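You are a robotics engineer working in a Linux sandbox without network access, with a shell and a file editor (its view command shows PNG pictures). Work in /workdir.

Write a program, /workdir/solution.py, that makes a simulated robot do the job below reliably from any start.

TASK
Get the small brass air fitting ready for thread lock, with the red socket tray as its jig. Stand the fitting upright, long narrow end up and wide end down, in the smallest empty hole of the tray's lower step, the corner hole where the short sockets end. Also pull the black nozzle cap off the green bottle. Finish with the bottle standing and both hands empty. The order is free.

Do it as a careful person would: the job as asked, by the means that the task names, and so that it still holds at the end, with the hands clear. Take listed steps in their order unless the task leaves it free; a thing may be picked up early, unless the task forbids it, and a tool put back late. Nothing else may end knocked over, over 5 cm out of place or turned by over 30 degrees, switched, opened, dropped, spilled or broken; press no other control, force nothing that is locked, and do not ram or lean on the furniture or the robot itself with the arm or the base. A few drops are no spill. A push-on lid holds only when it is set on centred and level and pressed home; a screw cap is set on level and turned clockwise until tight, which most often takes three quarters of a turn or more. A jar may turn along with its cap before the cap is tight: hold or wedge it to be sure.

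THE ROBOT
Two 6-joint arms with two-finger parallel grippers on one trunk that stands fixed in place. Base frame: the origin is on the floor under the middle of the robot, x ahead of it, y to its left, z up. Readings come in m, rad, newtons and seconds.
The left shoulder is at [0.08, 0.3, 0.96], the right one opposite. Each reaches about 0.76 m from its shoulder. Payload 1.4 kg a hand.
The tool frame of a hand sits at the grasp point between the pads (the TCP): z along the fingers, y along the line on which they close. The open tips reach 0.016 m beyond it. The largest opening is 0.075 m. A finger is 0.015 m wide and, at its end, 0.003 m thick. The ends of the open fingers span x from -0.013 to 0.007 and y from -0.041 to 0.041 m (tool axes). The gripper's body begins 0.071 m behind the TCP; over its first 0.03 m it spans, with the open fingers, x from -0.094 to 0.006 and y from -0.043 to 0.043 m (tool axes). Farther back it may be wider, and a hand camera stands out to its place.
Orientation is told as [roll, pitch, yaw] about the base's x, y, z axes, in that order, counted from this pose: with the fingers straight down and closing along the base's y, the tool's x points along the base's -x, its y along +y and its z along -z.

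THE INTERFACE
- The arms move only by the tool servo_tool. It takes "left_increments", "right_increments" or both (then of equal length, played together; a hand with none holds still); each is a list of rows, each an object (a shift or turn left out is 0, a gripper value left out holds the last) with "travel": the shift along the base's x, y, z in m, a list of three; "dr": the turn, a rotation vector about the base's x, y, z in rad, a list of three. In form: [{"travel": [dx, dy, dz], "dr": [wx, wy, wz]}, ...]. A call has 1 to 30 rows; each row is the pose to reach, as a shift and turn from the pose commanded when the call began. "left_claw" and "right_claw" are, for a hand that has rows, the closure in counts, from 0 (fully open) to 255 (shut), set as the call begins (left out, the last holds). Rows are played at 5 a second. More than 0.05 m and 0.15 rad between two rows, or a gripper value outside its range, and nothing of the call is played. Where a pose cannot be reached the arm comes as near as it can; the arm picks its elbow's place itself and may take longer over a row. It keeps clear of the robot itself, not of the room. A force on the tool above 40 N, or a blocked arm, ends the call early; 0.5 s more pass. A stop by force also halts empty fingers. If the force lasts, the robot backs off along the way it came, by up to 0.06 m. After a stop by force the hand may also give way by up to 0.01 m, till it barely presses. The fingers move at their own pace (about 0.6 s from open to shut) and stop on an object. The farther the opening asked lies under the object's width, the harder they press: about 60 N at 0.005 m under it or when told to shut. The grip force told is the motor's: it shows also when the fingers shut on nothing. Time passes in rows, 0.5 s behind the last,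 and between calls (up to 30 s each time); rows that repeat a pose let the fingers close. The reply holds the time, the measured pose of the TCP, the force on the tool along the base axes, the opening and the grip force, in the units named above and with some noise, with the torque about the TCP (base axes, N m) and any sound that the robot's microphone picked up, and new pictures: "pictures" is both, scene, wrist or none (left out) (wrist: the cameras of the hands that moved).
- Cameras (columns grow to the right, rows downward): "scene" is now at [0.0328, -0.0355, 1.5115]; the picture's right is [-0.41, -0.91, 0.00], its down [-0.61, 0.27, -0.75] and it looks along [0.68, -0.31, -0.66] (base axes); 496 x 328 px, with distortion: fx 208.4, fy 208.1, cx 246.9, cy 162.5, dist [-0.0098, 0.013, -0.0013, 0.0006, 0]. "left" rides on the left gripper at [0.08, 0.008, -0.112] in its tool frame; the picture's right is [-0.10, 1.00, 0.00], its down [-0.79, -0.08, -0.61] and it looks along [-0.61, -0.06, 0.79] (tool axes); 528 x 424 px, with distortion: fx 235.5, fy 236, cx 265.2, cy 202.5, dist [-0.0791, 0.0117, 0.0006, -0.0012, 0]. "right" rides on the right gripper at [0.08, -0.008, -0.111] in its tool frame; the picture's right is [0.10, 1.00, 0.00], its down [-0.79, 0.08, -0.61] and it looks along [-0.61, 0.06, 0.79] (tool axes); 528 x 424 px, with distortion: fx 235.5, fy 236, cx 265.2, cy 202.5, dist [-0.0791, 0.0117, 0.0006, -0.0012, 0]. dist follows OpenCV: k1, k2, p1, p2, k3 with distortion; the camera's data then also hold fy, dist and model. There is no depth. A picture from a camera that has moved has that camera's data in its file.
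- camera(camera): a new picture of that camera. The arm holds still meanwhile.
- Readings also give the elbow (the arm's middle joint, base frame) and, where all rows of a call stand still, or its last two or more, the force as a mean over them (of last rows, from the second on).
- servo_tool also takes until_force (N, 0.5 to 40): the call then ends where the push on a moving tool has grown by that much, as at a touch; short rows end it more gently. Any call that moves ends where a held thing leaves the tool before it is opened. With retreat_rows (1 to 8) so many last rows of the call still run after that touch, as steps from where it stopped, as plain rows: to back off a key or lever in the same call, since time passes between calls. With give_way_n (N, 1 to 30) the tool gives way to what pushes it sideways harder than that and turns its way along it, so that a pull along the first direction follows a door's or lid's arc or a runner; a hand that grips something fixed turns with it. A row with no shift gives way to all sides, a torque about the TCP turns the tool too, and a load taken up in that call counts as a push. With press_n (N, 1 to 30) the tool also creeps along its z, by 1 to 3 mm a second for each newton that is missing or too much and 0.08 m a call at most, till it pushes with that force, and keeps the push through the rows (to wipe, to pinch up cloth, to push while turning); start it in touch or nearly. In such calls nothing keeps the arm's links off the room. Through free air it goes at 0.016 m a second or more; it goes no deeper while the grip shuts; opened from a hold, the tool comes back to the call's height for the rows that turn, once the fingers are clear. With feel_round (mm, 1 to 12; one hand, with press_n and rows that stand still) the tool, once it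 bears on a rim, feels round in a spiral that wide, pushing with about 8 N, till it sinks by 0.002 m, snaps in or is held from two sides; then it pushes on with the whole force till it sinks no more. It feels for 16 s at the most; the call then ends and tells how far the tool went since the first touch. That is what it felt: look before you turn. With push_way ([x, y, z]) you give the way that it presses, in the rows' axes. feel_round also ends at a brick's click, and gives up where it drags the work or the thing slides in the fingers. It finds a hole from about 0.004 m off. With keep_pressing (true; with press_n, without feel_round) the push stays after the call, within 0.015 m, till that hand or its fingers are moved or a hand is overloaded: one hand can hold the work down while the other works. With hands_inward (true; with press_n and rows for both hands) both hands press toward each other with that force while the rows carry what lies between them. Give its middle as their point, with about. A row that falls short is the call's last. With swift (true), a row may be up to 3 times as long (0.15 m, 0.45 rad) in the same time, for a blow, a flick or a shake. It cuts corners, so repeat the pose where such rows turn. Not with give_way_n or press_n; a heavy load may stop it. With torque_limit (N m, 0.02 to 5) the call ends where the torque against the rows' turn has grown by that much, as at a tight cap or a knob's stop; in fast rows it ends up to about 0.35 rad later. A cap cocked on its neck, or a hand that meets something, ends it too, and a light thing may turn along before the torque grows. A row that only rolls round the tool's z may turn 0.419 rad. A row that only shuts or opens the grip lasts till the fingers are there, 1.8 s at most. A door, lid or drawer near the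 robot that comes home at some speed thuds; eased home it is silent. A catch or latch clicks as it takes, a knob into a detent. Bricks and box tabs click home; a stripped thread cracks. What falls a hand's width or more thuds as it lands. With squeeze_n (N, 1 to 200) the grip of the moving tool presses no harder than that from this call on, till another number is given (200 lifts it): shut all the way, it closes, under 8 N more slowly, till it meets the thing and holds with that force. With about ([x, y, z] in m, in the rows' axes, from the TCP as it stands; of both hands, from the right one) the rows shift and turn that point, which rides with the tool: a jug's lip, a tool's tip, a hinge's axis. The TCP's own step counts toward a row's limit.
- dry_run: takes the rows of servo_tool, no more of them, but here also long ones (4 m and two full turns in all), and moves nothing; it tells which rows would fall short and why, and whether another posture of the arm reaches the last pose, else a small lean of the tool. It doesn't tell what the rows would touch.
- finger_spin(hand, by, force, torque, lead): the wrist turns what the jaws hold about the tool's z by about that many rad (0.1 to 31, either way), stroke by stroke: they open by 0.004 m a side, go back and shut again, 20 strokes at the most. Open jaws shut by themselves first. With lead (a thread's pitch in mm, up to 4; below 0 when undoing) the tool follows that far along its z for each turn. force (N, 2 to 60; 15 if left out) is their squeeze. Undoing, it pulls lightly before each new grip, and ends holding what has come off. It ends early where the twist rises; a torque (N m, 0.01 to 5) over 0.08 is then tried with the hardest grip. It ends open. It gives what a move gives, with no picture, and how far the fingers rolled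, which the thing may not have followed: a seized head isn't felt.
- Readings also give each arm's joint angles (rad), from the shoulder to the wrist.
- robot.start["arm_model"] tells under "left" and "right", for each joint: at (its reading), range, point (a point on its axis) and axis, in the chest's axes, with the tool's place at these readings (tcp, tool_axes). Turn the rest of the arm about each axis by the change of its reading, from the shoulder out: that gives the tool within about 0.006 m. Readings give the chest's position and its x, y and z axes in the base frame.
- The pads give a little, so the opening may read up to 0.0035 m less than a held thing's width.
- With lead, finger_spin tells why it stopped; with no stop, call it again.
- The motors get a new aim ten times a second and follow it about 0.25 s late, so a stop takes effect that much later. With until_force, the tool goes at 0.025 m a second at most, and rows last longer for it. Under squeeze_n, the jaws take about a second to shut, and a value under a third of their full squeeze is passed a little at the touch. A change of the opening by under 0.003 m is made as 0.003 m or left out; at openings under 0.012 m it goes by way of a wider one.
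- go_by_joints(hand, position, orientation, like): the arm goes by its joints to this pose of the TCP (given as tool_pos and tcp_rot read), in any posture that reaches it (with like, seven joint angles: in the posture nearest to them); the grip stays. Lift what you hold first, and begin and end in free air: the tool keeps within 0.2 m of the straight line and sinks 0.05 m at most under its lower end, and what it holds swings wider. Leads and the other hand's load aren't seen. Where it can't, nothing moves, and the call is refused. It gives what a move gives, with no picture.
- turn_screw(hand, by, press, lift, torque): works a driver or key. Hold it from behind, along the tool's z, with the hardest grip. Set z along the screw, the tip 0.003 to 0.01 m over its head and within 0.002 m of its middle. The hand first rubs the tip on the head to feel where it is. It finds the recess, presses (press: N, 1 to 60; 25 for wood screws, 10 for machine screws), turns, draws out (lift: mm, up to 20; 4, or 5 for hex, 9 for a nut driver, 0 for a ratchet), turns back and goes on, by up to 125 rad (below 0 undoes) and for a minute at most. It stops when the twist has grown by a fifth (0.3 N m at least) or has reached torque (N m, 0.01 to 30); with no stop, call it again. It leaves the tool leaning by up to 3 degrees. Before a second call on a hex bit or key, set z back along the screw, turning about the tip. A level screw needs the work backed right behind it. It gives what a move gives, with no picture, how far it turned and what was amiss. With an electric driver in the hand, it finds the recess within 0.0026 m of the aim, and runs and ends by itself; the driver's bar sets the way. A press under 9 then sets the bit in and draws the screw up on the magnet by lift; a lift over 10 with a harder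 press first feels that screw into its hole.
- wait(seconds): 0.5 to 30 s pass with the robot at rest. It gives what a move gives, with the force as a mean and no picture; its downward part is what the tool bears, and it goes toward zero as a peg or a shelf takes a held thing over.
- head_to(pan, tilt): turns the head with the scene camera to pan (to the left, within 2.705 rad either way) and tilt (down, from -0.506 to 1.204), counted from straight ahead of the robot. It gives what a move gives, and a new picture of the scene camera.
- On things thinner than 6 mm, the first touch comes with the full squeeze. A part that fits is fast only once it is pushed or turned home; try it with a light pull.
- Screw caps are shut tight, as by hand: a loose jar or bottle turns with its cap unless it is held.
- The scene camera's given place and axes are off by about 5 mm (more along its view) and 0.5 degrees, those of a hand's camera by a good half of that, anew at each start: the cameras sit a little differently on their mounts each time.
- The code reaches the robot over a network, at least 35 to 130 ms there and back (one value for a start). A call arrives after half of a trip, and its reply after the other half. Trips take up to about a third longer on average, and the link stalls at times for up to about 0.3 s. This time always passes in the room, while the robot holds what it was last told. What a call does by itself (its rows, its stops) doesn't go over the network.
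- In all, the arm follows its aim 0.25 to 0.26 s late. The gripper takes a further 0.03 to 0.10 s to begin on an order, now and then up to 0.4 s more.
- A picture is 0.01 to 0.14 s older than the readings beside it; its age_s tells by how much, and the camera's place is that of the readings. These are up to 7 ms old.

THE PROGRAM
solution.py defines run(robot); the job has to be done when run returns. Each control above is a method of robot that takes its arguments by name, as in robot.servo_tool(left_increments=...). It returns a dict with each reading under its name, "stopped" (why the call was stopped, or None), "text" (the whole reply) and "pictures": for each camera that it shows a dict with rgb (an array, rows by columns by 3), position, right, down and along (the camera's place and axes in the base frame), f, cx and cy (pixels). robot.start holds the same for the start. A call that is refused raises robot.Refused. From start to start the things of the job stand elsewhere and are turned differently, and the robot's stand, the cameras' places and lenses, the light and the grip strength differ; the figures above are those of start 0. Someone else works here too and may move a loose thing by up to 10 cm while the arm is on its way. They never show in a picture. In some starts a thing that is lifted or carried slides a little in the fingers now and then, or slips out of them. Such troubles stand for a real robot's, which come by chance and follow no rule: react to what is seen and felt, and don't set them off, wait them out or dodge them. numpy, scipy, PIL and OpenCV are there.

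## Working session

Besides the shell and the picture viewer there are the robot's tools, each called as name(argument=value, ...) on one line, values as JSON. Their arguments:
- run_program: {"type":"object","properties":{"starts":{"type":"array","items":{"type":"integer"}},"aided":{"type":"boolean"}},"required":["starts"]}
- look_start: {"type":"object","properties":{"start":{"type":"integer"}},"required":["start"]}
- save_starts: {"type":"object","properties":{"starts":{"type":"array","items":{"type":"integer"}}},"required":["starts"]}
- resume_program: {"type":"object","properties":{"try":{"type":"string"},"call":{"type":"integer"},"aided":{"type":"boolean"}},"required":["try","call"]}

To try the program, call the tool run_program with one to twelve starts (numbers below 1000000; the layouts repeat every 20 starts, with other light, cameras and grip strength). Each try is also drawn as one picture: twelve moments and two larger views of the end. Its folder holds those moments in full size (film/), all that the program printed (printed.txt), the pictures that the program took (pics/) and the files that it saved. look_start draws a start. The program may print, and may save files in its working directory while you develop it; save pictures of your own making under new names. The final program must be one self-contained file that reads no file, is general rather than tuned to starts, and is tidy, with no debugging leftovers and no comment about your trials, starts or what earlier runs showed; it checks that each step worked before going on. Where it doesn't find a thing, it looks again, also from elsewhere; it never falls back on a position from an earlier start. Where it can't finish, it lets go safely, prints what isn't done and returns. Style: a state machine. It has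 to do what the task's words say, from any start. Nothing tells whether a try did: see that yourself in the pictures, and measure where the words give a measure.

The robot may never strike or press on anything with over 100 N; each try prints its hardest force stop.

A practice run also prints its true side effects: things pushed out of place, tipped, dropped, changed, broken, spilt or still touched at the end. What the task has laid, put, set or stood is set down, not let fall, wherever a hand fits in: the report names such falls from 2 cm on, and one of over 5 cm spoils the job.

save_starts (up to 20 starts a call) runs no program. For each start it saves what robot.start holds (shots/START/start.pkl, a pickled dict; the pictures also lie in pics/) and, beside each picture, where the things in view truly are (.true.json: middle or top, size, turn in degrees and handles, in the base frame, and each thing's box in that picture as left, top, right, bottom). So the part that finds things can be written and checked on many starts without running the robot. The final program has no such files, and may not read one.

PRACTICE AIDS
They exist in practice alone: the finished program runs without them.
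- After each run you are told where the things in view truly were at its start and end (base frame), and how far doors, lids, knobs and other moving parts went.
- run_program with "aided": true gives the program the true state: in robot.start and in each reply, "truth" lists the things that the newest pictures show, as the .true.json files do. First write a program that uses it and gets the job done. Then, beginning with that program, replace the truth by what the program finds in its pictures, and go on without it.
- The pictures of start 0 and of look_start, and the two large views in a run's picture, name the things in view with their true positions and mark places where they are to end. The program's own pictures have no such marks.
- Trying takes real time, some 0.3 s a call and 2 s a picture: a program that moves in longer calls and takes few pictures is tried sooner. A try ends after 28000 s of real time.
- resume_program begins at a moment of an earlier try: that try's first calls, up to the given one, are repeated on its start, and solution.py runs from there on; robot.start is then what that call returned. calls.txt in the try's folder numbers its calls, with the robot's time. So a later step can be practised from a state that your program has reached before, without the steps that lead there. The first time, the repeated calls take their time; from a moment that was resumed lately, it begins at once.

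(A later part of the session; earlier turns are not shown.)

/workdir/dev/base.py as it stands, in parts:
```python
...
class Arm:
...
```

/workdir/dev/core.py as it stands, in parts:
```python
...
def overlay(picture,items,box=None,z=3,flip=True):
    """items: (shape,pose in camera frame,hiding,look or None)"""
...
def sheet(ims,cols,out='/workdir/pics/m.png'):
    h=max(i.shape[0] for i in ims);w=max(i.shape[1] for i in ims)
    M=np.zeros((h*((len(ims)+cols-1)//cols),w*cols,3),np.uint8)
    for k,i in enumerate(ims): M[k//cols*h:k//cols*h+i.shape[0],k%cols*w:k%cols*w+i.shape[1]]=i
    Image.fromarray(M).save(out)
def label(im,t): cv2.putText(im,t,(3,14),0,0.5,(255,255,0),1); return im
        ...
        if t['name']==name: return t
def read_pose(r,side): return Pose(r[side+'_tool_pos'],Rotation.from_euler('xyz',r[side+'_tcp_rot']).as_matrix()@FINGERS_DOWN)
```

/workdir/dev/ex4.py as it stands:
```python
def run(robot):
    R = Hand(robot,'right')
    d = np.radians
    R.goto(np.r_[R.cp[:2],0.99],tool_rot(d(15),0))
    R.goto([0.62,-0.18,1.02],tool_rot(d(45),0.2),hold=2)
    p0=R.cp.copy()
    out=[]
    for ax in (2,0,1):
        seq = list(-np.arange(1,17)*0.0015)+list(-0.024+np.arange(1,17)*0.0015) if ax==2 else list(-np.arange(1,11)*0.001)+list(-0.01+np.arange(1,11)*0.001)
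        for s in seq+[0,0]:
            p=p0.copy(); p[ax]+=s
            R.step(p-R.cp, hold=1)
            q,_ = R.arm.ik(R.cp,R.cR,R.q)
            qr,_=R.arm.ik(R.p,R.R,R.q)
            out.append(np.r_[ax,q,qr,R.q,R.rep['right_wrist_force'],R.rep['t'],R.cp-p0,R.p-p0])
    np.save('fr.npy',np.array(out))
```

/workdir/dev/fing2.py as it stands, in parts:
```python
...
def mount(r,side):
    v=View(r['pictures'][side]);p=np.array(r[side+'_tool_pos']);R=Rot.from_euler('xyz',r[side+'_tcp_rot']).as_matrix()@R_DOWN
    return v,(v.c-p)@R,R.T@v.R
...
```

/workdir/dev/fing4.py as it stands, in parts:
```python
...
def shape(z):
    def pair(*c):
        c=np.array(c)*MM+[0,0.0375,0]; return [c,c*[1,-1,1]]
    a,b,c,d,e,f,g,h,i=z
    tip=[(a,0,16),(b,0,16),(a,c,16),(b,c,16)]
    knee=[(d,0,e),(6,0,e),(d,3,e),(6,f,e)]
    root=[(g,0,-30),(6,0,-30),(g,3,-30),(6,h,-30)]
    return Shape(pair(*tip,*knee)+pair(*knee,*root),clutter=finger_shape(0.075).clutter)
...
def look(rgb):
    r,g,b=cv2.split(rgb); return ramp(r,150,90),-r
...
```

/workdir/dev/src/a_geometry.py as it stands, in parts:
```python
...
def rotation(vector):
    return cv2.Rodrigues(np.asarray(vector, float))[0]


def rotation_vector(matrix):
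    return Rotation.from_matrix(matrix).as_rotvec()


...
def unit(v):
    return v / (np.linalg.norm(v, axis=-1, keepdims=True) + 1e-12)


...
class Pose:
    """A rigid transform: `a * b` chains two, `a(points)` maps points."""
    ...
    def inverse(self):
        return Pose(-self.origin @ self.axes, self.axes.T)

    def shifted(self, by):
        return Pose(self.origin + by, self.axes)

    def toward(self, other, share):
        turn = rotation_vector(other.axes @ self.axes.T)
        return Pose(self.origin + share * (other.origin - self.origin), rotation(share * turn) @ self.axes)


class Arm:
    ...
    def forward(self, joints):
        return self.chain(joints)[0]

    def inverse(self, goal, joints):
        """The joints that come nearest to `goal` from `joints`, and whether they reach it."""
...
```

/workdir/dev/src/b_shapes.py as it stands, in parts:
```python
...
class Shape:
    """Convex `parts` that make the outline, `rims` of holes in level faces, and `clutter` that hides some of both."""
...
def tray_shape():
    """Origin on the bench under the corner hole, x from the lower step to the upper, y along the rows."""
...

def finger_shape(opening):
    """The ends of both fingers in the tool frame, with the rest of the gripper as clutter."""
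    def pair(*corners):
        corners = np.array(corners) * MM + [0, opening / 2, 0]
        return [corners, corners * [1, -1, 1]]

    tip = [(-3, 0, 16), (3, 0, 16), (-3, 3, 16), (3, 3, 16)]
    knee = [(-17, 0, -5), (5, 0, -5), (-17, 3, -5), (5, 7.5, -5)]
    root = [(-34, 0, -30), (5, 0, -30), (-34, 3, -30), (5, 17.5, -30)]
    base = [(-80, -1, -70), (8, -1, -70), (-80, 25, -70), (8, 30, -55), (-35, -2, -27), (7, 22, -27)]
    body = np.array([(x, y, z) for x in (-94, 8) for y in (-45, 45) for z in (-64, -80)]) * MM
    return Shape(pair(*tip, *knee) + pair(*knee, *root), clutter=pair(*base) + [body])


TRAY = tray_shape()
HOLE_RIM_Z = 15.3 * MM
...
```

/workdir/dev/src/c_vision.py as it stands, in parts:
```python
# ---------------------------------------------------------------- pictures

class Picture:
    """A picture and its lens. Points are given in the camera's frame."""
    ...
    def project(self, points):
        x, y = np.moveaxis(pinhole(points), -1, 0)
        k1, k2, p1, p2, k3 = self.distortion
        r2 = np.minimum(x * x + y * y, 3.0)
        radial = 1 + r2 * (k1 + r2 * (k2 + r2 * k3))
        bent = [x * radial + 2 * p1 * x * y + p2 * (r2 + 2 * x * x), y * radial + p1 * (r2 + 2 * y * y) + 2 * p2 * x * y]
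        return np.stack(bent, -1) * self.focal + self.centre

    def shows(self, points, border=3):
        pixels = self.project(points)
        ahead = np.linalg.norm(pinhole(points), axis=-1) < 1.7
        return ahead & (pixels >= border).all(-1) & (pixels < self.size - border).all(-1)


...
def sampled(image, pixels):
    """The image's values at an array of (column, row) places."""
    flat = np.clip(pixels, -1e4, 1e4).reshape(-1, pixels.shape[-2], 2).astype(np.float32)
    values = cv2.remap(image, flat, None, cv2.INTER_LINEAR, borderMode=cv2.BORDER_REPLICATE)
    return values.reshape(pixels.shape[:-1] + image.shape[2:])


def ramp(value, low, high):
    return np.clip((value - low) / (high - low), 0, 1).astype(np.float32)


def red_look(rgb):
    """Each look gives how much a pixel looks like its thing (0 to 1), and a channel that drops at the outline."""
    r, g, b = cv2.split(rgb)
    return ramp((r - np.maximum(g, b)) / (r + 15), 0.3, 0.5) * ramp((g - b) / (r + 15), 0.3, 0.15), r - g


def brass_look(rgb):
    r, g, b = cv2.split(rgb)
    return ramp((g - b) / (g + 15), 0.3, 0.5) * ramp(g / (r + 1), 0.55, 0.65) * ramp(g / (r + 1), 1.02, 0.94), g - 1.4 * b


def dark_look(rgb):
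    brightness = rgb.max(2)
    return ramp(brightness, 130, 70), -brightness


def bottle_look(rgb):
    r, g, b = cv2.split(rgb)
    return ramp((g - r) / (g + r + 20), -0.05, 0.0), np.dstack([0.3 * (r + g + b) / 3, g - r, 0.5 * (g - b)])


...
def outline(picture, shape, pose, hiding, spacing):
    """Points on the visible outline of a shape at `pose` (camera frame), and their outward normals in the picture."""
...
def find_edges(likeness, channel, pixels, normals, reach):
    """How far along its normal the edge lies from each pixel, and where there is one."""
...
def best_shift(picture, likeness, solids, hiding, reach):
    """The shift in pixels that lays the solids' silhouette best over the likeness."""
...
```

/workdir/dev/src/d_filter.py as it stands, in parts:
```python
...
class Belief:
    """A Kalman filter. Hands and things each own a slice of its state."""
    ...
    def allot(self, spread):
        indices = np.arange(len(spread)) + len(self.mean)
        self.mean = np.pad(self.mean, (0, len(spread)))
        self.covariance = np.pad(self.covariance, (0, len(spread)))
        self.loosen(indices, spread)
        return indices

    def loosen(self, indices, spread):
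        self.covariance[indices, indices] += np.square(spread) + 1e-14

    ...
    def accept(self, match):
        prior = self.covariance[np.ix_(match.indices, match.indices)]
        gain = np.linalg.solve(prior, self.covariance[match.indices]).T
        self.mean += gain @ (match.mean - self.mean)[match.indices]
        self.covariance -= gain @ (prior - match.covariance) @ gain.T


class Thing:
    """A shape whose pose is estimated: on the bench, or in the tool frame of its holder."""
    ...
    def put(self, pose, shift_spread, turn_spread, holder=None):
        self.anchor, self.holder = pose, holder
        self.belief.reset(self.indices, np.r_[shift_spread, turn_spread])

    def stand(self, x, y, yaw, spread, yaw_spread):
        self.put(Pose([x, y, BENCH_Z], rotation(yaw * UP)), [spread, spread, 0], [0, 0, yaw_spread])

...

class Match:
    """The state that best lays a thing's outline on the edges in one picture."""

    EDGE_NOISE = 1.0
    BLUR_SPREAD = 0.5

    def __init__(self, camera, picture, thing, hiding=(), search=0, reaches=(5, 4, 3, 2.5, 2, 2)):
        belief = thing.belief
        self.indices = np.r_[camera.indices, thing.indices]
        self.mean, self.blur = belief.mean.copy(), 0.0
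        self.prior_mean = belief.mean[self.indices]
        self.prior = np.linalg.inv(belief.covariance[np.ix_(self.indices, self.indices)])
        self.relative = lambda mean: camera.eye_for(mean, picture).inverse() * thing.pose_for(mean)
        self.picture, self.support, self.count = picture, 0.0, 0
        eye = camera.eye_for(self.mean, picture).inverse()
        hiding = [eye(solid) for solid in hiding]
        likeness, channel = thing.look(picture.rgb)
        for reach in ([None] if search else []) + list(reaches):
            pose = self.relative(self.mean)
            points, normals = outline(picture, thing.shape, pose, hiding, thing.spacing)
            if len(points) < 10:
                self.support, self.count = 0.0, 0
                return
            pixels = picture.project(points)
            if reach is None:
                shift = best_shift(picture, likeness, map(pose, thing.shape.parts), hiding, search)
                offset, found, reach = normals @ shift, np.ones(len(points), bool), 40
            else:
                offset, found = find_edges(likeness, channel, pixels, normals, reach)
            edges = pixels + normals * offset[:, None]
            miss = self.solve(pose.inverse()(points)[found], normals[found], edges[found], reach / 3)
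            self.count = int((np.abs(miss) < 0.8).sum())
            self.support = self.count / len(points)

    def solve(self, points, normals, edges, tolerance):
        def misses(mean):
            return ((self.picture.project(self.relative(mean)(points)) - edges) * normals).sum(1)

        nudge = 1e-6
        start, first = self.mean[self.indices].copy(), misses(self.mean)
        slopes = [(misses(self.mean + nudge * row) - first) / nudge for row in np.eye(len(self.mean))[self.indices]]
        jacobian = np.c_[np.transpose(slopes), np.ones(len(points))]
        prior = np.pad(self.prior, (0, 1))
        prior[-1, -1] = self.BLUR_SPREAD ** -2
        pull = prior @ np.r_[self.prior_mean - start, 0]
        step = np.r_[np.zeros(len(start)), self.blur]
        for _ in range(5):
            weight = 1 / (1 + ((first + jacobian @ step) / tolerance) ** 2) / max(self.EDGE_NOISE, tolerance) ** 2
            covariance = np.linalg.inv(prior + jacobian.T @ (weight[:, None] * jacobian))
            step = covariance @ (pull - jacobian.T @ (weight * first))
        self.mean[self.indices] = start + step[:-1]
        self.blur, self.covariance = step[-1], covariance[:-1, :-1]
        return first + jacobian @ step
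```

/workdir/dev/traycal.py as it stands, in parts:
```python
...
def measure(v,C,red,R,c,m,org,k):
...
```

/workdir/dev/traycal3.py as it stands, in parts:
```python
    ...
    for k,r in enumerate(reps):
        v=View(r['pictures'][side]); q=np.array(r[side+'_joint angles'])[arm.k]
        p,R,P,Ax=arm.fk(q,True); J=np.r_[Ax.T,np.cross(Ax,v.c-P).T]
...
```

```bash
cd /workdir/dev; python3 - <<'E'
import re
s=open('src/b_shapes.py').read()
old=s[s.index('def finger_shape'):s.index('TRAY = tray_shape()')]
new='''def finger_shape(opening):
    """The ends of both fingers in the tool frame, with the rest of the gripper as clutter."""
    def pair(*corners):
        corners = np.array(corners) * MM + [0, opening / 2 + 0.55 * MM, 0]
        return [corners, corners * [1, -1, 1]]

    tip = [(-6, 0, 16), (5.6, 0, 16), (-6, 2.4, 16), (5.6, 2.4, 16)]
    knee = [(-26.4, 0, -10.9), (6, 0, -10.9), (-26.4, 3, -10.9), (6, 6.9, -10.9)]
    root = [(-37.6, 0, -30), (6, 0, -30), (-37.6, 3, -30), (6, 14.9, -30)]
    base = [(-80, -2, -70), (8, -2, -70), (-80, 25, -70), (8, 32, -55), (-38, -2, -26), (-38, 6, -26), (8, 22, -26)]
    body = np.array([(x, y, z) for x in (-94, 8) for y in (-45, 45) for z in (-64, -80)]) * MM
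    return Shape(pair(*tip, *knee) + pair(*knee, *root), clutter=pair(*base) + [body])


'''
s=s.replace(old,new); open('src/b_shapes.py','w').write(s)
s=open('src/c_vision.py').read()
old=s[s.index('def dark_look'):s.index('def bottle_look')]
new='''def dark_look(rgb):
    return ramp(rgb[..., 0], 150, 90), -rgb[..., 0]


'''
s=s.replace(old,new); open('src/c_vision.py','w').write(s)
E
cat > src/e_robot.py <<'E'
# ---------------------------------------------------------------- the robot

class Camera:
    """A camera that sits a little off its mount."""

    def __init__(self, robot, belief, name, shift_spread, turn_spread):
        self.robot, self.belief, self.name = robot, belief, name
        self.mount = self.indices = belief.allot(np.r_[shift_spread * np.array([1, 1, 1.5]), [turn_spread] * 3])

    def eye_for(self, mean, picture):
        shift, turn = mean[self.mount].reshape(2, 3)
        return picture.read_pose * Pose(shift, rotation(turn))

    def picture(self):
        return Picture(self.robot.camera(camera=self.name)["pictures"][self.name])

    def solids(self):
        return []


class Head(Camera):
    def __init__(self, robot, belief):
        super().__init__(robot, belief, "scene", 4 * MM, 0.4 * DEG)

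    def picture_toward(self, pan, tilt):
        self.robot.head_to(pan=pan, tilt=tilt)
        return self.picture()


class Hand(Camera):
    """An arm with its gripper and camera. Goals are true poses: the estimated errors of the readings are allowed for."""

    OFFSET_SPREAD = np.array([0.7, 0.7, 1, 2.5, 2.5, 2.5]) * DEG
    ROW_SHIFT, ROW_TURN, MOST_ROWS = 30 * MM, 0.1, 26

    def __init__(self, robot, belief, side):
        super().__init__(robot, belief, side, 2 * MM, 0.3 * DEG)
        self.arm = Arm(robot.start, side)
        self.offsets = belief.allot(self.OFFSET_SPREAD)
        self.play = belief.allot(np.full(3, 1 * MM))
        self.indices = np.r_[self.mount, self.offsets, self.play]
        self.fingers = Thing(belief, None, dark_look, 2.5)
        self.fingers.put(Pose(), np.zeros(3), np.zeros(3), holder=self)
        self.read(robot.start)
        self.commanded, self.travelled = self.read_pose, 0.0

    def read(self, reply):
        def reading(name):
            return np.array(reply[f"{self.name}_{name}"], float)

        axes = Rotation.from_euler("xyz", reading("tcp_rot")).as_matrix() @ FINGERS_DOWN
        self.read_pose = Pose(reading("tool_pos"), axes)
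        self.joints = reading("joint angles")[Arm.JOINTS]
        self.model_inverse = self.arm.forward(self.joints).inverse()
        self.opening, self.force = float(reading("opening")), reading("wrist_force")
        self.fingers.shape = finger_shape(self.opening)

    def correction(self, mean):
        return self.arm.forward(self.joints + mean[self.offsets]).shifted(mean[self.play]) * self.model_inverse

    def pose_for(self, mean):
        return self.correction(mean) * self.read_pose

    def eye_for(self, mean, picture):
        return self.correction(mean) * super().eye_for(mean, picture)

    @property
    def pose(self):
        return self.pose_for(self.belief.mean)

    def solids(self):
        return self.fingers.solids()

    def picture(self):
        """A new picture. The fingers in it tell how the camera sits."""
        reply = self.robot.camera(camera=self.name)
        self.read(reply)
        share = min(self.travelled / 0.05, 1)
        self.belief.loosen(self.play, (0.2 + 0.9 * share) * MM)
        self.belief.loosen(self.offsets[3:], (0.03 + 0.12 * share) * DEG)
        self.travelled = 0.0
        picture = Picture(reply["pictures"][self.name])
        match = Match(self, picture, self.fingers, search=False)
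        if match.support > 0.4:
            self.belief.accept(match)
        return picture

    def joints_for(self, goal):
        """The joint readings at which the tool is truly at `goal`, and whether the arm reaches that."""
        offsets = self.belief.mean[self.offsets]
        joints, reached = self.arm.inverse(goal.shifted(-self.belief.mean[self.play]), self.joints + offsets)
        return joints - offsets, reached

    def rows_to(self, target, pace):
        """Increments along the straight way from the commanded pose to `target`, kept within the arm's reach."""
        start, joints, rows = self.commanded, self.joints, []
        turn = np.linalg.norm(rotation_vector(target.axes @ start.axes.T))
        count = np.ceil(max(np.linalg.norm(target.origin - start.origin) / pace, turn / self.ROW_TURN, 1))
        count = int(min(count, self.MOST_ROWS))
        for share in np.arange(1, count + 1) / count:
            pose = start.toward(target, share)
            joints, reached = self.arm.inverse(pose, joints)
            pose = pose if reached else self.arm.forward(joints)
            rows.append({"travel": (pose.origin - start.origin).tolist(),
                         "dr": rotation_vector(pose.axes @ start.axes.T).tolist()})
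        return rows

    def command(self, target, pace=ROW_SHIFT, rest=1, opening=None, **options):
        """One servo call toward a pose given as it is read. Tells whether all of it was played."""
        rows = self.rows_to(target, pace)
        options[f"{self.name}_increments"] = rows + rows[-1:] * rest
        if opening is not None:
            options[f"{self.name}_claw"] = int(round(255 * (1 - opening / FULL_OPENING)))
        reply = self.robot.servo_tool(**options)
        before = self.read_pose
        self.read(reply)
        self.travelled += np.linalg.norm(self.read_pose.origin - before.origin)
        played = not reply["stopped"] and not any("out of reach" in key for key in reply)
        end = Pose(self.commanded.origin + rows[-1]["travel"], rotation(rows[-1]["dr"]) @ self.commanded.axes)
        self.commanded = end if played else self.read_pose
        return played

    def go(self, goal, **options):
        return self.command(self.arm.forward(self.joints_for(goal)[0]), **options)

    def shift(self, by, **options):
        return self.command(self.commanded.shifted(by), **options)
E
python3 - <<'E'
s=open('/workdir/dev/src/d_filter.py').read()
old=s[s.index('class Match:'):s.index('    def solve(')]
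new='''class Match:
    """The state that best lays a thing's outline on the edges in one picture."""

    EDGE_NOISE = 1.0
    BLUR_SPREAD = 0.5
    REACHES = np.array([12, 9, 7, 5, 4, 3, 2.5, 2, 2])

    def __init__(self, camera, picture, thing, hiding=(), search=True):
        belief = thing.belief
        self.indices = np.unique(np.r_[camera.indices, thing.indices, (thing.holder or thing).indices])
        self.mean, self.blur = belief.mean.copy(), 0.0
        self.prior_mean = belief.mean[self.indices]
        self.covariance = belief.covariance[np.ix_(self.indices, self.indices)]
        self.prior = np.linalg.inv(self.covariance)
        self.relative = lambda mean: camera.eye_for(mean, picture).inverse() * thing.pose_for(mean)
        self.picture, self.support, self.count, self.surprise = picture, 0.0, 0, 0.0
        eye = camera.eye_for(self.mean, picture).inverse()
        hiding = [eye(solid) for solid in hiding]
        likeness, channel = thing.look(picture.rgb)
        doubt = self.doubt(thing.shape.middle)
        reaches = self.REACHES[self.REACHES <= min(4 + 2 * doubt, thing.spacing * 4)]
        for reach in [None] * search + list(reaches):
            pose = self.relative(self.mean)
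            points, normals = outline(picture, thing.shape, pose, hiding, thing.spacing)
            if len(points) < 10:
                self.support, self.count = 0.0, 0
                return
            pixels = picture.project(points)
            if reach is None:
                shift = best_shift(picture, likeness, map(pose, thing.shape.parts), hiding, int(min(4 + 3.5 * doubt, 60)))
                offset, found, reach = normals @ shift, np.ones(len(points), bool), 9
            else:
                offset, found = find_edges(likeness, channel, pixels, normals, reach)
            edges = pixels + normals * offset[:, None]
            miss = self.solve(pose.inverse()(points)[found], normals[found], edges[found], reach / 3)
            self.count = int((np.abs(miss) < 0.8).sum())
            self.support = self.count / len(points)
        change = self.mean[self.indices] - self.prior_mean
        self.surprise = np.sqrt(change @ self.prior @ change)

    def slopes(self, measure):
        """How a function of the state changes with each of the states that matter here."""
        nudge, first = 1e-6, measure(self.mean)
        return np.transpose([(measure(self.mean + nudge * row) - first) / nudge for row in np.eye(len(self.mean))[self.indices]])

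    def doubt(self, point):
        """By how many pixels the point may lie off its expected place."""
        jacobian = self.slopes(lambda mean: self.picture.project(self.relative(mean)(point)))
        return np.sqrt(np.linalg.eigvalsh(jacobian @ self.covariance @ jacobian.T)[-1])

'''
s=s.replace(old,new)
old=s[s.index('        nudge = 1e-6\n'):s.index('        prior = np.pad')]
new='''        start, first = self.mean[self.indices].copy(), misses(self.mean)
        jacobian = np.c_[self.slopes(misses), np.ones(len(points))]
'''
s=s.replace(old,new)
open('/workdir/dev/src/d_filter.py','w').write(s)
E
cat > src/f_search.py <<'E'
# ---------------------------------------------------------------- searching the bench

def bench_grid(step):
    x, y = np.meshgrid(np.arange(0.28, 0.95, step), np.arange(-0.6, 0.6, step), indexing="ij")
    return np.stack([x, y, np.full_like(x, BENCH_Z)], -1)


def seen_at(picture, eye, image, points):
    """The image's values where points of the room are seen, and 0 outside the picture."""
    points = eye.inverse()(points)
    return sampled(image, picture.project(points)) * picture.shows(points, 0)


def search_tray(picture, eye):
    """Place and yaw of the red oblong that best fills the tray's footprint and no more, and how well."""
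    step, half = 4 * MM, 56
    grid = bench_grid(step)
    red = np.pad(seen_at(picture, eye, red_look(picture.rgb)[0], grid + 15 * MM * UP), half).astype(np.float32)
    near = np.stack(np.mgrid[-half:half + 1, -half:half + 1], -1) * step
    best = (-1.0,)
    for yaw in np.arange(-60, 61, 4) * DEG:
        outside = (np.abs(near @ rotation(yaw * UP)[:2, :2]) - TRAY.corners.max(0)[:2] + TRAY.middle[:2]).max(-1)
        inner, border = outside < 0, (outside > 12 * MM) & (outside < 30 * MM)
        score = cv2.matchTemplate(red, np.float32(inner / inner.sum() - border / border.sum()), cv2.TM_CCORR)
        if score.max() > best[0]:
            middle = grid[np.unravel_index(score.argmax(), score.shape)]
            best = score.max(), (middle - rotation(yaw * UP) @ TRAY.middle)[:2], yaw
    return best


def search_upright(picture, eye, likeness, heights, clear_width, clear_height, step):
    """Scores and places, best first, of columns that show the likeness up to `heights` and nothing of it around."""
    grid = bench_grid(step)
    across = unit(np.cross(UP, grid - eye.origin))

    def mean_at(offsets):
        return np.mean([seen_at(picture, eye, likeness, grid + side * across + z * UP) for side, z in offsets], axis=0)

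    around = [[(-clear_width, z) for z in heights[::2]], [(clear_width, z) for z in heights[::2]],
              [(0, clear_height)], [(0, -clear_width * 1.5)]]
    score = mean_at([(0, z) for z in heights]) - 0.4 * np.sum([mean_at(offsets) for offsets in around], axis=0)
    peaks = (score == ndimage.maximum_filter(score, int(4 * clear_width / step))) & (score > 0.1)
    order = np.argsort(-score[peaks])
    return list(zip(score[peaks][order], grid[peaks][order, :2]))
E
cat > det1.py <<'E'
from core import *
import json,time
ims=[]
for s in range(20):
    T={}
    for f in glob.glob(f'../shots/{s}/pics/*.true.json'):
        for t in json.load(open(f))['things']: T[t['name']]=t
    st=pickle.load(open(f'../shots/{s}/start.pkl','rb'))
    pic=Picture(st['pictures']['scene']); eye=pic.read_pose
    t0=time.time()
    sc,xy,yaw=search_tray(pic,eye); h=np.array(T['red tray front row 1/4 hole']['top'][:2])
    b=Belief(); head=Head(None,b); tray=Thing(b,TRAY,red_look,4); tray.stand(*xy,yaw,15*MM,4*DEG); m=Match(head,pic,tray); b.accept(m)
    out=f'{s} tray {sc:.2f} {((xy-h)*1e3).round()} {yaw/DEG:.0f} -> {((tray.pose.origin[:2]-h)*1e3).round(1)} {tray.yaw/DEG:.1f} sup {m.support:.2f} sur {m.surprise:.1f}'
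    c=search_upright(pic,eye,brass_look(pic.rgb)[0],np.array([3,8,13,18,23])*MM,16*MM,45*MM,2.5*MM)
    if 'brass air fitting' in T:
        f=np.array(T['brass air fitting']['centre'][:2]); out+=' | fit '+' '.join(f'{a:.2f}:{np.linalg.norm(p-f)*1e3:.0f}' for a,p in c[:3])
    r,g,bl=cv2.split(pic.rgb)
    c=search_upright(pic,eye,ramp((g-r)/(g+r+20),-0.04,0.0)*ramp((g-bl)/(g+20),0.12,0.25),np.array([10,30,50,70,90])*MM,45*MM,190*MM,5*MM)
    f=np.array(T['thread lock bottle']['centre'][:2]); out+=' | bot '+' '.join(f'{a:.2f}:{np.linalg.norm(p-f)*1e3:.0f}' for a,p in c[:3])
    print(out,'%.1fs'%(time.time()-t0))
E
python3 det1.py
```

```text
0 tray 0.77 [-0. -0.] -16 -> [ 9.  -3.7] -14.1 sup 0.85 sur 1.3 | bot 1.00:16 0.4s
1 tray 0.79 [-4.  4.] -16 -> [5.3 3.7] -15.1 sup 0.81 sur 1.5 | fit 0.61:4 0.22:305 | bot 0.96:19 0.10:534 0.4s
2 tray 0.80 [ 8. -4.] -16 -> [13.6 -5.4] -14.6 sup 0.84 sur 0.9 | fit 0.65:7 0.27:584 0.25:820 | bot 0.93:19 0.4s
3 tray 0.74 [ 6. -2.] -16 -> [ 3.4 -5.8] -15.2 sup 0.89 sur 0.4 | fit 0.74:9 0.49:171 | bot 0.58:23 0.4s
4 tray 0.81 [ 2. 12.] -16 -> [2.8 5.4] -14.7 sup 0.93 sur 0.6 | fit 0.84:2 | bot 1.00:30 0.4s
5 tray 0.82 [-8. -0.] -16 -> [ 4.5 -2.8] -15.4 sup 0.81 sur 2.1 | fit 0.87:12 0.23:472 0.20:565 | bot 0.96:30 0.13:601 0.13:680 0.4s
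6 tray 0.67 [12.  4.] -16 -> [13.8  1.5] -14.6 sup 0.74 sur 0.5 | fit 0.68:4 | bot 0.98:16 0.4s
7 tray 0.76 [14.  8.] -16 -> [9.  4.5] -15.8 sup 0.86 sur 0.5 | fit 0.89:6 0.49:233 0.16:309 | bot 0.38:42 0.4s
8 tray 0.78 [4. 2.] -16 -> [ 7.8 -1.2] -14.9 sup 0.89 sur 0.7 | fit 0.76:2 0.32:348 0.16:318 | bot 1.00:8 0.15:430 0.10:616 0.4s
9 tray 0.76 [14. -0.] -16 -> [13.9 -3.7] -14.9 sup 0.88 sur 0.4 | fit 0.79:7 0.20:293 0.15:368 | bot 0.98:17 0.4s
10 tray 0.75 [ 2. -4.] -16 -> [ 5.1 -5.8] -15.2 sup 0.84 sur 0.5 | fit 0.61:6 | bot 0.90:23 0.4s
11 tray 0.80 [-8.  8.] -16 -> [1.2 7.1] -15.1 sup 0.84 sur 1.6 | fit 0.58:10 | bot 0.78:33 0.4s
12 tray 0.73 [10. 10.] -16 -> [11.9  6.6] -15.0 sup 0.86 sur 0.5 | fit 0.86:6 0.25:240 0.23:551 | bot 0.99:16 0.12:766 0.11:214 0.4s
13 tray 0.75 [  6. -12.] -16 -> [  8.8 -13.8] -14.7 sup 0.88 sur 0.6 | fit 0.71:14 0.37:818 0.36:606 | bot 0.96:25 0.4s
14 tray 0.81 [12. 12.] -16 -> [15.2  7. ] -14.5 sup 0.82 sur 0.7 | fit 0.81:9 0.23:412 0.21:485 | bot 0.98:20 0.13:413 0.4s
15 tray 0.79 [14.  8.] -16 -> [14.1  2.5] -15.4 sup 0.86 sur 0.6 | fit 0.62:7 0.13:379 | bot 0.98:15 0.4s
16 tray 0.74 [12. 14.] -16 -> [6.9 9.5] -14.8 sup 0.88 sur 0.7 | bot 0.50:33 0.4s
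17 tray 0.69 [16. 10.] -16 -> [13.9  4.9] -13.8 sup 0.88 sur 0.8 | fit 0.79:9 0.15:299 0.14:520 | bot 0.99:16 0.4s
18 tray 0.77 [-2. 12.] -16 -> [5.8 9.6] -14.9 sup 0.87 sur 1.2 | fit 0.78:7 | bot 0.99:17 0.10:394 0.4s
19 tray 0.75 [4. 6.] -16 -> [8.5 3.4] -14.2 sup 0.86 sur 0.7 | fit 0.71:6 0.23:348 0.13:320 | bot 0.96:25 0.19:394 0.17:761 0.4s
```

```bash
cd /workdir/dev; cat > off1.py <<'E'
from core import *
import sys,time,json
run=sys.argv[1]; s=int(run.split('start')[1])
L=pickle.load(open(f'../runs/{run}/log.pkl','rb'))
class R:
    start=L[0]
    def camera(self,camera): return self.next
robot=R(); b=Belief(); H={k:Hand(robot,b,k) for k in ('left','right')}; head=Head(robot,b)
T={t['name']:t for t in L[0]['truth']}
hole=np.array(T['red tray front row 1/4 hole']['top']); fit=np.array(T['brass air fitting']['centre']); bot=T['thread lock bottle']
tray=Thing(b,TRAY,red_look,4); fitting=Thing(b,FITTING,brass_look,1.5); bottle=Thing(b,BOTTLE,bottle_look,3)
pic=Picture(L[0]['pictures']['scene']); sc,xy,yaw=search_tray(pic,pic.read_pose); tray.stand(*xy,yaw,20*MM,4*DEG); b.accept(Match(head,pic,tray))
fitting.stand(*(fit[:2]+[.008,-.008]),0,15*MM,15*DEG); bottle.stand(*(np.array(bot['centre'][:2])+[.01,0.005]),bot['yaw']*DEG+0.1,15*MM,15*DEG)
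ims={'fit':[],'bot':[],'tray':[]}
for i,r in enumerate(L[2:],2):
    for k in r.get('pictures',{}):
        if k=='scene': continue
        t0=time.time()
        h=H[k]; robot.next=r; h.travelled=0.1; pic=h.picture(); out=f'{i} {k}'
        for nm,th in (('tray',tray),('fit',fitting),('bot',bottle)):
            hid=h.solids()+(bottle.solids() if th is tray else [])
            m=Match(h,pic,th,hid)
            if m.count>15 and m.support>0.45: b.accept(m)
            if m.count>5:
                out+=f' | {nm} n{m.count} s{m.support:.2f} u{m.surprise:.1f} b{m.blur:.2f}'
                e=h.eye_for(b.mean,pic).inverse(); c=pic.project(e(th.pose(th.shape.middle)))
                w,hh,z={'fit':(30,45,4),'bot':(70,130,2),'tray':(264,212,1.5)}[nm]
                if nm=='tray': c=np.array([264,212])
                ims[nm].append(label(overlay(pic,[(th.shape,e*th.pose,[e(x) for x in hid],th.look)],(c[0]-w,c[1]-hh,c[0]+w,c[1]+hh),z),str(i)))
        o=tray.pose.origin
        print(out,'\n     tray',((o-hole)[:2]*1e3).round(1),round(tray.yaw/DEG,1),'fit-tray',((fitting.pose.origin-fit-o+hole)[:2]*1e3).round(1),'bot',((bottle.pose.origin-bot['centre']-o+hole)[:2]*1e3).round(1),round(bottle.yaw/DEG-bot['yaw'],1),'off',(b.mean[h.offsets]/DEG).round(1),'play',(b.mean[h.play]*1e3).round(1),'mount',(b.mean[h.mount]*1e3).round(1),'%.1fs'%(time.time()-t0))
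sheet(ims['fit'][:14],7,'/workdir/pics/fit.png'); sheet(ims['bot'][-15:],5,'/workdir/pics/bot.png'); sheet(ims['tray'][7:11],2,'/workdir/pics/tray.png')
E
python3 off1.py 006_start3
```

```text
4 right | tray n165 s0.89 u1.3 b0.44 | fit n50 s0.96 u0.5 b0.21 | bot n81 s0.47 u1.4 b0.42 
     tray [ 7.3 -1.5] -15.2 fit-tray [-1.6 -0.6] bot [-2.1  2.5] -5.9 off [-0.4 -0.3 -0.2 -0.3  0.1  0.5] play [-0.2 -0.3  0. ] mount [ 2.5  0.5 -2.5 -3.   2.8 -0.7] 0.4s
5 right | tray n187 s0.89 u1.0 b0.39 | fit n68 s1.00 u0.8 b0.34 | bot n10 s0.14 u0.6 b0.20 
     tray [ 7.2 -1.7] -15.2 fit-tray [-1.4 -0.4] bot [-1.8  2.5] -5.8 off [-0.4 -0.3 -0.2 -0.3  0.1  0.5] play [ 0.5 -0.2 -0.4] mount [ 2.5  0.6 -2.2 -3.1  2.6 -0.9] 0.3s
6 right | tray n240 s0.88 u1.6 b0.43 | fit n92 s0.93 u0.7 b0.46 
     tray [ 6.7 -1.8] -15.2 fit-tray [-1.2 -0.3] bot [-1.6  2.5] -5.7 off [-0.4 -0.3 -0.1 -0.2 -0.2  0.4] play [ 0.4  0.3 -1.3] mount [ 2.7  0.6 -2.3 -3.   1.7 -1.2] 0.2s
7 right | tray n194 s0.75 u2.0 b0.42 | fit n118 s0.87 u1.5 b0.68 
     tray [ 6.5 -1.8] -15.2 fit-tray [-1.3 -0.2] bot [-1.5  2.7] -5.8 off [-0.4 -0.4 -0.1 -0.1 -0.3  0.3] play [ 0.3  1.1 -1.2] mount [ 2.7  0.6 -2.4 -3.   1.8 -1.4] 0.2s
8 right | tray n226 s0.90 u1.3 b0.48 | fit n99 s0.83 u1.5 b0.69 
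     tray [ 6.4 -1.7] -15.2 fit-tray [-1.2 -0.3] bot [-1.4  2.6] -5.7 off [-0.4 -0.4 -0.  -0.2 -0.2  0.5] play [ 0.4  0.3 -1.2] mount [ 2.7  0.7 -2.4 -1.8  2.2 -1.8] 0.2s
9 right | tray n150 s0.69 u1.3 b0.50 | fit n90 s0.95 u2.1 b0.45 
     tray [ 6.6 -1.7] -15.2 fit-tray [-1.3 -0.3] bot [-1.6  2.5] -5.7 off [-0.4 -0.4 -0.  -0.2 -0.2  0.5] play [-0.1  0.9 -1.3] mount [ 2.6  0.6 -2.4 -1.5  2.1 -2.1] 0.2s
10 right | tray n132 s0.69 u1.4 b0.38 | fit n82 s0.90 u0.4 b0.58 | bot n81 s0.47 u1.8 b0.15 
     tray [ 6.9 -1.5] -15.2 fit-tray [-1.2 -0.4] bot [-1.3  2.4] -4.7 off [-0.4 -0.2 -0.2 -0.3 -0.2  0.3] play [-0.2  0.7 -0.3] mount [ 2.6  0.7 -2.4 -0.9  1.8 -1.6] 0.3s
11 right | tray n215 s0.90 u1.0 b0.35 | fit n79 s0.99 u0.4 b0.38 | bot n11 s0.12 u0.3 b-0.01 
     tray [ 6.6 -1.6] -15.2 fit-tray [-1.2 -0.4] bot [-1.2  2.4] -4.7 off [-0.4 -0.3 -0.1 -0.4 -0.1  0.4] play [ 0.2 -0.1  0. ] mount [ 2.6  0.7 -2.4 -1.   1.5 -1.2] 0.3s
12 right | tray n275 s0.91 u2.0 b0.21 
     tray [ 6.8 -1.3] -15.2 fit-tray [-1.2 -0.3] bot [-1.1  2.5] -4.7 off [-0.4 -0.2 -0.1 -0.4 -0.1  0.4] play [ 1.4  0.7 -1.5] mount [ 2.7  0.6 -2.3 -1.2  1.  -1.3] 0.2s
13 right | tray n311 s0.89 u0.6 b0.22 
     tray [ 6.9 -1.4] -15.2 fit-tray [-1.2 -0.3] bot [-1.1  2.4] -4.7 off [-0.4 -0.2 -0.1 -0.4 -0.2  0.4] play [ 1.7  0.6 -1.8] mount [ 2.7  0.7 -2.3 -0.8  0.8 -1.3] 0.2s
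14 right | tray n245 s0.86 u1.6 b0.26 
     tray [ 6.8 -1.3] -15.3 fit-tray [-1.2 -0.3] bot [-1.1  2.5] -4.8 off [-0.4 -0.3 -0.  -0.3 -0.3  0.3] play [ 1.5  1.8 -1.4] mount [ 2.7  0.7 -2.3 -0.3  0.6 -1.3] 0.2s
15 right | tray n228 s0.84 u0.7 b0.33 | fit n62 s0.87 u1.7 b0.57 
     tray [ 6.7 -1.4] -15.3 fit-tray [-1.1 -0.2] bot [-1.   2.5] -4.8 off [-0.4 -0.3 -0.  -0.3 -0.2  0.3] play [ 1.   1.7 -0.8] mount [ 2.7  0.7 -2.3 -0.3  0.5 -1.3] 0.2s
16 right | tray n266 s0.83 u2.2 b0.38 | fit n85 s0.87 u1.7 b0.68 
     tray [ 6.5 -1.5] -15.3 fit-tray [-1.  -0.2] bot [-0.8  2.6] -4.8 off [-0.4 -0.3  0.  -0.2 -0.2  0.5] play [ 1.1 -0.5 -0.8] mount [ 2.7  0.8 -2.2  0.1  0.8 -1.3] 0.2s
18 right | tray n127 s0.85 u1.9 b0.28 | fit n48 s0.96 u0.6 b-0.03 | bot n69 s0.71 u2.9 b-0.09 
     tray [ 8.3 -1. ] -15.2 fit-tray [-1.  -0.3] bot [-1.   1.6] -4.8 off [-0.5  0.2 -0.7 -0.2 -0.1  0.2] play [-2.2  0.5  0.4] mount [ 2.6  0.8 -2.2  0.5  1.4 -1.5] 0.2s
19 right | tray n165 s0.88 u1.5 b0.40 | bot n101 s0.80 u2.1 b0.16 
     tray [ 8.1 -1.1] -15.2 fit-tray [-1.  -0.3] bot [-1.   1.8] -5.3 off [-0.5  0.1 -0.6 -0.2 -0.2 -0.2] play [-3.5  0.7 -1.2] mount [ 2.5  0.8 -2.1  0.5  1.5 -1.7] 0.2s
20 right | tray n143 s0.92 u1.5 b0.55 | bot n87 s0.62 u0.9 b0.46 
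     tray [ 8.1 -1. ] -15.2 fit-tray [-1.  -0.3] bot [-0.9  1.8] -5.4 off [-0.4  0.2 -0.7 -0.2 -0.4 -0.2] play [-3.4  1.3 -2.2] mount [ 2.5  0.7 -2.1  0.6  1.3 -1.8] 0.2s
21 right | tray n122 s0.83 u1.4 b0.31 | bot n66 s0.47 u1.0 b0.15 
     tray [ 8.3 -0.9] -15.2 fit-tray [-1.  -0.3] bot [-0.9  1.8] -5.3 off [-0.4  0.2 -0.8  0.  -0.3 -0. ] play [-2.   0.8 -2.3] mount [ 2.5  0.7 -2.1  0.   1.5 -1.9] 0.2s
22 right | tray n133 s0.69 u1.7 b0.43 | bot n75 s0.52 u1.8 b0.45 
     tray [ 8.3 -0.7] -15.2 fit-tray [-1.  -0.3] bot [-0.8  2. ] -5.4 off [-0.4  0.3 -0.8 -0.2 -0.  -0.1] play [-2.5  1.7 -2.1] mount [ 2.3  0.5 -2.2 -1.2  2.3 -2.1] 0.2s
23 right | tray n116 s0.75 u1.8 b0.53 | bot n89 s0.65 u0.7 b0.27 
     tray [ 8.  -0.8] -15.2 fit-tray [-1.  -0.3] bot [-0.7  2. ] -5.5 off [-0.4  0.3 -0.8 -0.1 -0.2 -0.1] play [-4.1  1.9 -2.9] mount [ 2.3  0.5 -2.2 -1.3  2.6 -2.3] 0.2s
25 left | tray n244 s0.87 u0.9 b0.40 
     tray [ 7.8 -0.6] -15.2 fit-tray [-1.  -0.3] bot [-0.8  1.9] -5.5 off [-0.1 -0.  -0.2 -1.5  0.8  1. ] play [0.1 0.  0. ] mount [ 2.9  2.9 -2.6 -1.9  2.5 -2.4] 0.2s
26 left | tray n252 s0.84 u2.7 b0.29 | fit n33 s0.87 u0.6 b-0.30 
     tray [ 7.5 -0.5] -15.1 fit-tray [-0.9 -0.4] bot [-1.2  1.6] -5.4 off [ 0.2 -0.  -0.7 -0.7  1.4  1.6] play [-0.1 -1.1 -1.1] mount [ 3.1  2.7 -2.6 -2.4  0.7 -1.4] 0.2s
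27 left | tray n263 s0.99 u1.5 b0.23 
     tray [7.3 0.1] -15.0 fit-tray [-0.9 -0.4] bot [-1.2  1.6] -5.4 off [ 0.1  0.  -0.9 -0.4  1.2  1.4] play [ 1.  -0.9 -2. ] mount [ 3.   2.6 -2.5 -2.9  1.  -1.8] 0.2s
28 left | tray n343 s0.92 u0.9 b0.31 | fit n27 s0.75 u0.5 b-0.43 
     tray [7.2 0.3] -15.0 fit-tray [-0.9 -0.5] bot [-1.3  1.5] -5.3 off [ 0.1  0.  -0.9 -0.2  1.3  1.4] play [ 0.8 -0.2 -1.8] mount [ 3.   2.6 -2.6 -3.3  0.9 -1.9] 0.2s
29 left | tray n379 s0.91 u1.4 b0.21 
     tray [7.1 0.4] -15.0 fit-tray [-0.9 -0.5] bot [-1.4  1.4] -5.3 off [ 0.1  0.  -0.9 -0.1  1.2  1.5] play [ 0.7 -0.9 -1.4] mount [ 3.1  2.7 -2.7 -3.5  0.6 -2.7] 0.2s
30 left | tray n343 s0.92 u1.7 b0.28 | fit n57 s0.89 u2.1 b-0.08 
     tray [7.1 0.5] -15.0 fit-tray [-1.  -0.5] bot [-1.4  1.4] -5.3 off [ 0.1 -0.  -0.8 -0.2  1.2  1.3] play [-0.2 -1.5 -1.8] mount [ 3.1  2.8 -2.8 -2.8  0.1 -2.5] 0.2s
32 left | tray n118 s0.77 u2.8 b0.41 | fit n23 s0.85 u0.7 b-0.18 | bot n39 s0.39 u1.1 b-0.58 
     tray [ 7.3 -0.5] -14.9 fit-tray [-0.9 -0.5] bot [-1.5  1.4] -5.3 off [ 0.4  0.3 -1.2 -0.1  1.7  1.4] play [-0.9  0.4 -0.1] mount [ 3.1  2.7 -3.  -4.1  0.4 -3. ] 0.2s
33 left | tray n178 s0.83 u2.1 b0.39 | fit n38 s0.95 u1.1 b-0.18 | bot n38 s0.31 u1.4 b-0.48 
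     tray [ 7.3 -0.7] -14.9 fit-tray [-0.9 -0.6] bot [-1.5  1.3] -5.3 off [ 0.4  0.2 -1.1 -0.1  1.5  1.3] play [-2.8 -0.1 -0. ] mount [ 3.   2.7 -3.1 -4.4  0.4 -3.4] 0.3s
34 left | tray n50 s0.77 u0.8 b0.38 | fit n48 s0.91 u0.5 b-0.19 | bot n43 s0.31 u1.3 b0.50 
     tray [ 7.3 -0.7] -14.9 fit-tray [-0.9 -0.6] bot [-1.5  1.3] -5.3 off [ 0.4  0.2 -1.1 -0.1  1.5  1.3] play [-3.1  0.2 -0.7] mount [ 3.   2.7 -3.2 -4.1  0.8 -3.7] 0.3s
35 left | tray n97 s0.76 u0.6 b0.46 | bot n42 s0.29 u0.3 b0.30 
     tray [ 7.3 -0.7] -14.9 fit-tray [-0.9 -0.6] bot [-1.5  1.3] -5.3 off [ 0.4  0.2 -1.1 -0.1  1.5  1.3] play [-3.4  0.9 -0.5] mount [ 2.9  2.8 -3.3 -4.2  0.9 -4. ] 0.3s
36 left | tray n164 s0.87 u1.2 b0.46 | fit n63 s0.97 u1.3 b-0.13 | bot n31 s0.22 u1.6 b0.38 
     tray [ 7.2 -0.6] -14.9 fit-tray [-0.9 -0.6] bot [-1.6  1.2] -5.2 off [ 0.5  0.2 -1.  -0.2  1.6  1.3] play [-2.8  1.4  0.2] mount [ 2.9  2.7 -3.3 -5.   0.9 -3.9] 0.3s
37 left | tray n129 s0.78 u1.5 b0.30 | fit n37 s0.84 u0.3 b-0.21 | bot n39 s0.29 u1.5 b-0.12 
     tray [ 7.1 -0.4] -14.9 fit-tray [-0.9 -0.6] bot [-1.7  1.2] -5.2 off [ 0.4  0.1 -0.9 -0.2  1.5  1.3] play [-3.5  0.4 -0.3] mount [ 3.   2.7 -3.3 -5.   0.8 -4. ] 0.3sTraceback (most recent call last):
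  File "/workdir/dev/off1.py", line 19, in <module>
    h=H[k]; robot.next=r; h.travelled=0.1; pic=h.picture(); out=f'{i} {k}'
                                               ~~~~~~~~~^^
  File "/workdir/dev/src/e_robot.py", line 77, in picture
    self.read(reply)
    ~~~~~~~~~^^^^^^^
  File "/workdir/dev/src/e_robot.py", line 51, in read
    axes = Rotation.from_euler("xyz", reading("tcp_rot")).as_matrix() @ FINGERS_DOWN
                                      ~~~~~~~^^^^^^^^^^^
  File "/workdir/dev/src/e_robot.py", line 49, in reading
    return np.array(reply[f"{self.name}_{name}"], float)
                    ~~~~~^^^^^^^^^^^^^^^^^^^^^^^
KeyError: 'left_tcp_rot'
```

```bash
cd /workdir/dev; python3 - <<'E'
from core import *
L=pickle.load(open(f'../runs/006_start3/log.pkl','rb'))
for r in L[-5:]:
    print([k for k in r if k!='truth'], r['text'][:300])
    for k,p in r.get('pictures',{}).items(): print(k,p['position'],p['along'],p['age_s'])
E
sed -i 's/    for k in r.get(.pictures.,{}):/    for k in r.get("pictures",{}) if "left_tcp_rot" in r else []:/' off1.py; python3 off1.py 006_start3 >/dev/null
```

```text
['stopped', 'text', 'taken', 'pictures'] taken
left [0.3415 0.2347 1.1564] [ 0.1172 -0.9846  0.1296] 0.053
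['stopped', 'text', 't', 'left_tool_pos', 'left_tcp_rot', 'left_wrist_force', 'left_mean force', 'left_torque', 'left_opening', 'left_gripper_force', 'left_joint angles', 'left_elbow', 'right_tool_pos', 'right_tcp_rot', 'right_wrist_force', 'right_mean force', 'right_torque', 'right_opening', 'right_gripper_force', 'right_joint angles', 'right_elbow', "right joints allow a turn about the tool's z of", 'chest position', 'chest axes', 'head pan, tilt', 'pictures'] t: 88.2
left_tool_pos: [0.3588, 0.1007, 1.1694]
left_tcp_rot: [0.003, -1.044, -1.395]
left_wrist_force: [-2.6, 0.0, -3.6]
left_mean force: [-3.56, -0.87, -3.47]
left_torque: [0.03, -0.01, 0.03]
left_opening: 0.0751
left_gripper_force: 0.1
left_joint angles: [0.281, 0.017, 0.0, 1.271, 1.201, 0.684, -
scene [ 0.0312 -0.0299  1.5049] [ 0.6456 -0.2506 -0.7214] 0.032
right [ 0.2564 -0.0435  1.1572] [0.964  0.2305 0.1328] 0.028
['stopped', 'text', 'taken', 'pictures'] taken
left [0.3416 0.2347 1.1564] [ 0.1173 -0.9846  0.1298] 0.034
['stopped', 'text', 't', 'left_tool_pos', 'left_tcp_rot', 'left_wrist_force', 'left_torque', 'left_opening', 'left_gripper_force', 'left_joint angles', 'left_elbow', 'right_tool_pos', 'right_tcp_rot', 'right_wrist_force', 'right_torque', 'right_opening', 'right_gripper_force', 'right_joint angles', 'right_elbow', "right joints allow a turn about the tool's z of", 'chest position', 'chest axes', 'head pan, tilt', 'pictures'] t: 89.5
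left_tool_pos: [0.3588, 0.1007, 1.1694]
left_tcp_rot: [0.003, -1.044, -1.395]
left_wrist_force: [-3.5, -0.5, -3.6]
left_torque: [0.0, -0.04, 0.05]
left_opening: 0.0751
left_gripper_force: 0.1
left_joint angles: [0.281, 0.017, 0.0, 1.271, 1.201, 0.684, -0.794]
left_elbow: [0.084, 0.2932, 1.22
['stopped', 'text', 'taken', 'pictures'] taken
left [0.3416 0.2347 1.1565] [ 0.1173 -0.9845  0.1299] 0.025
```

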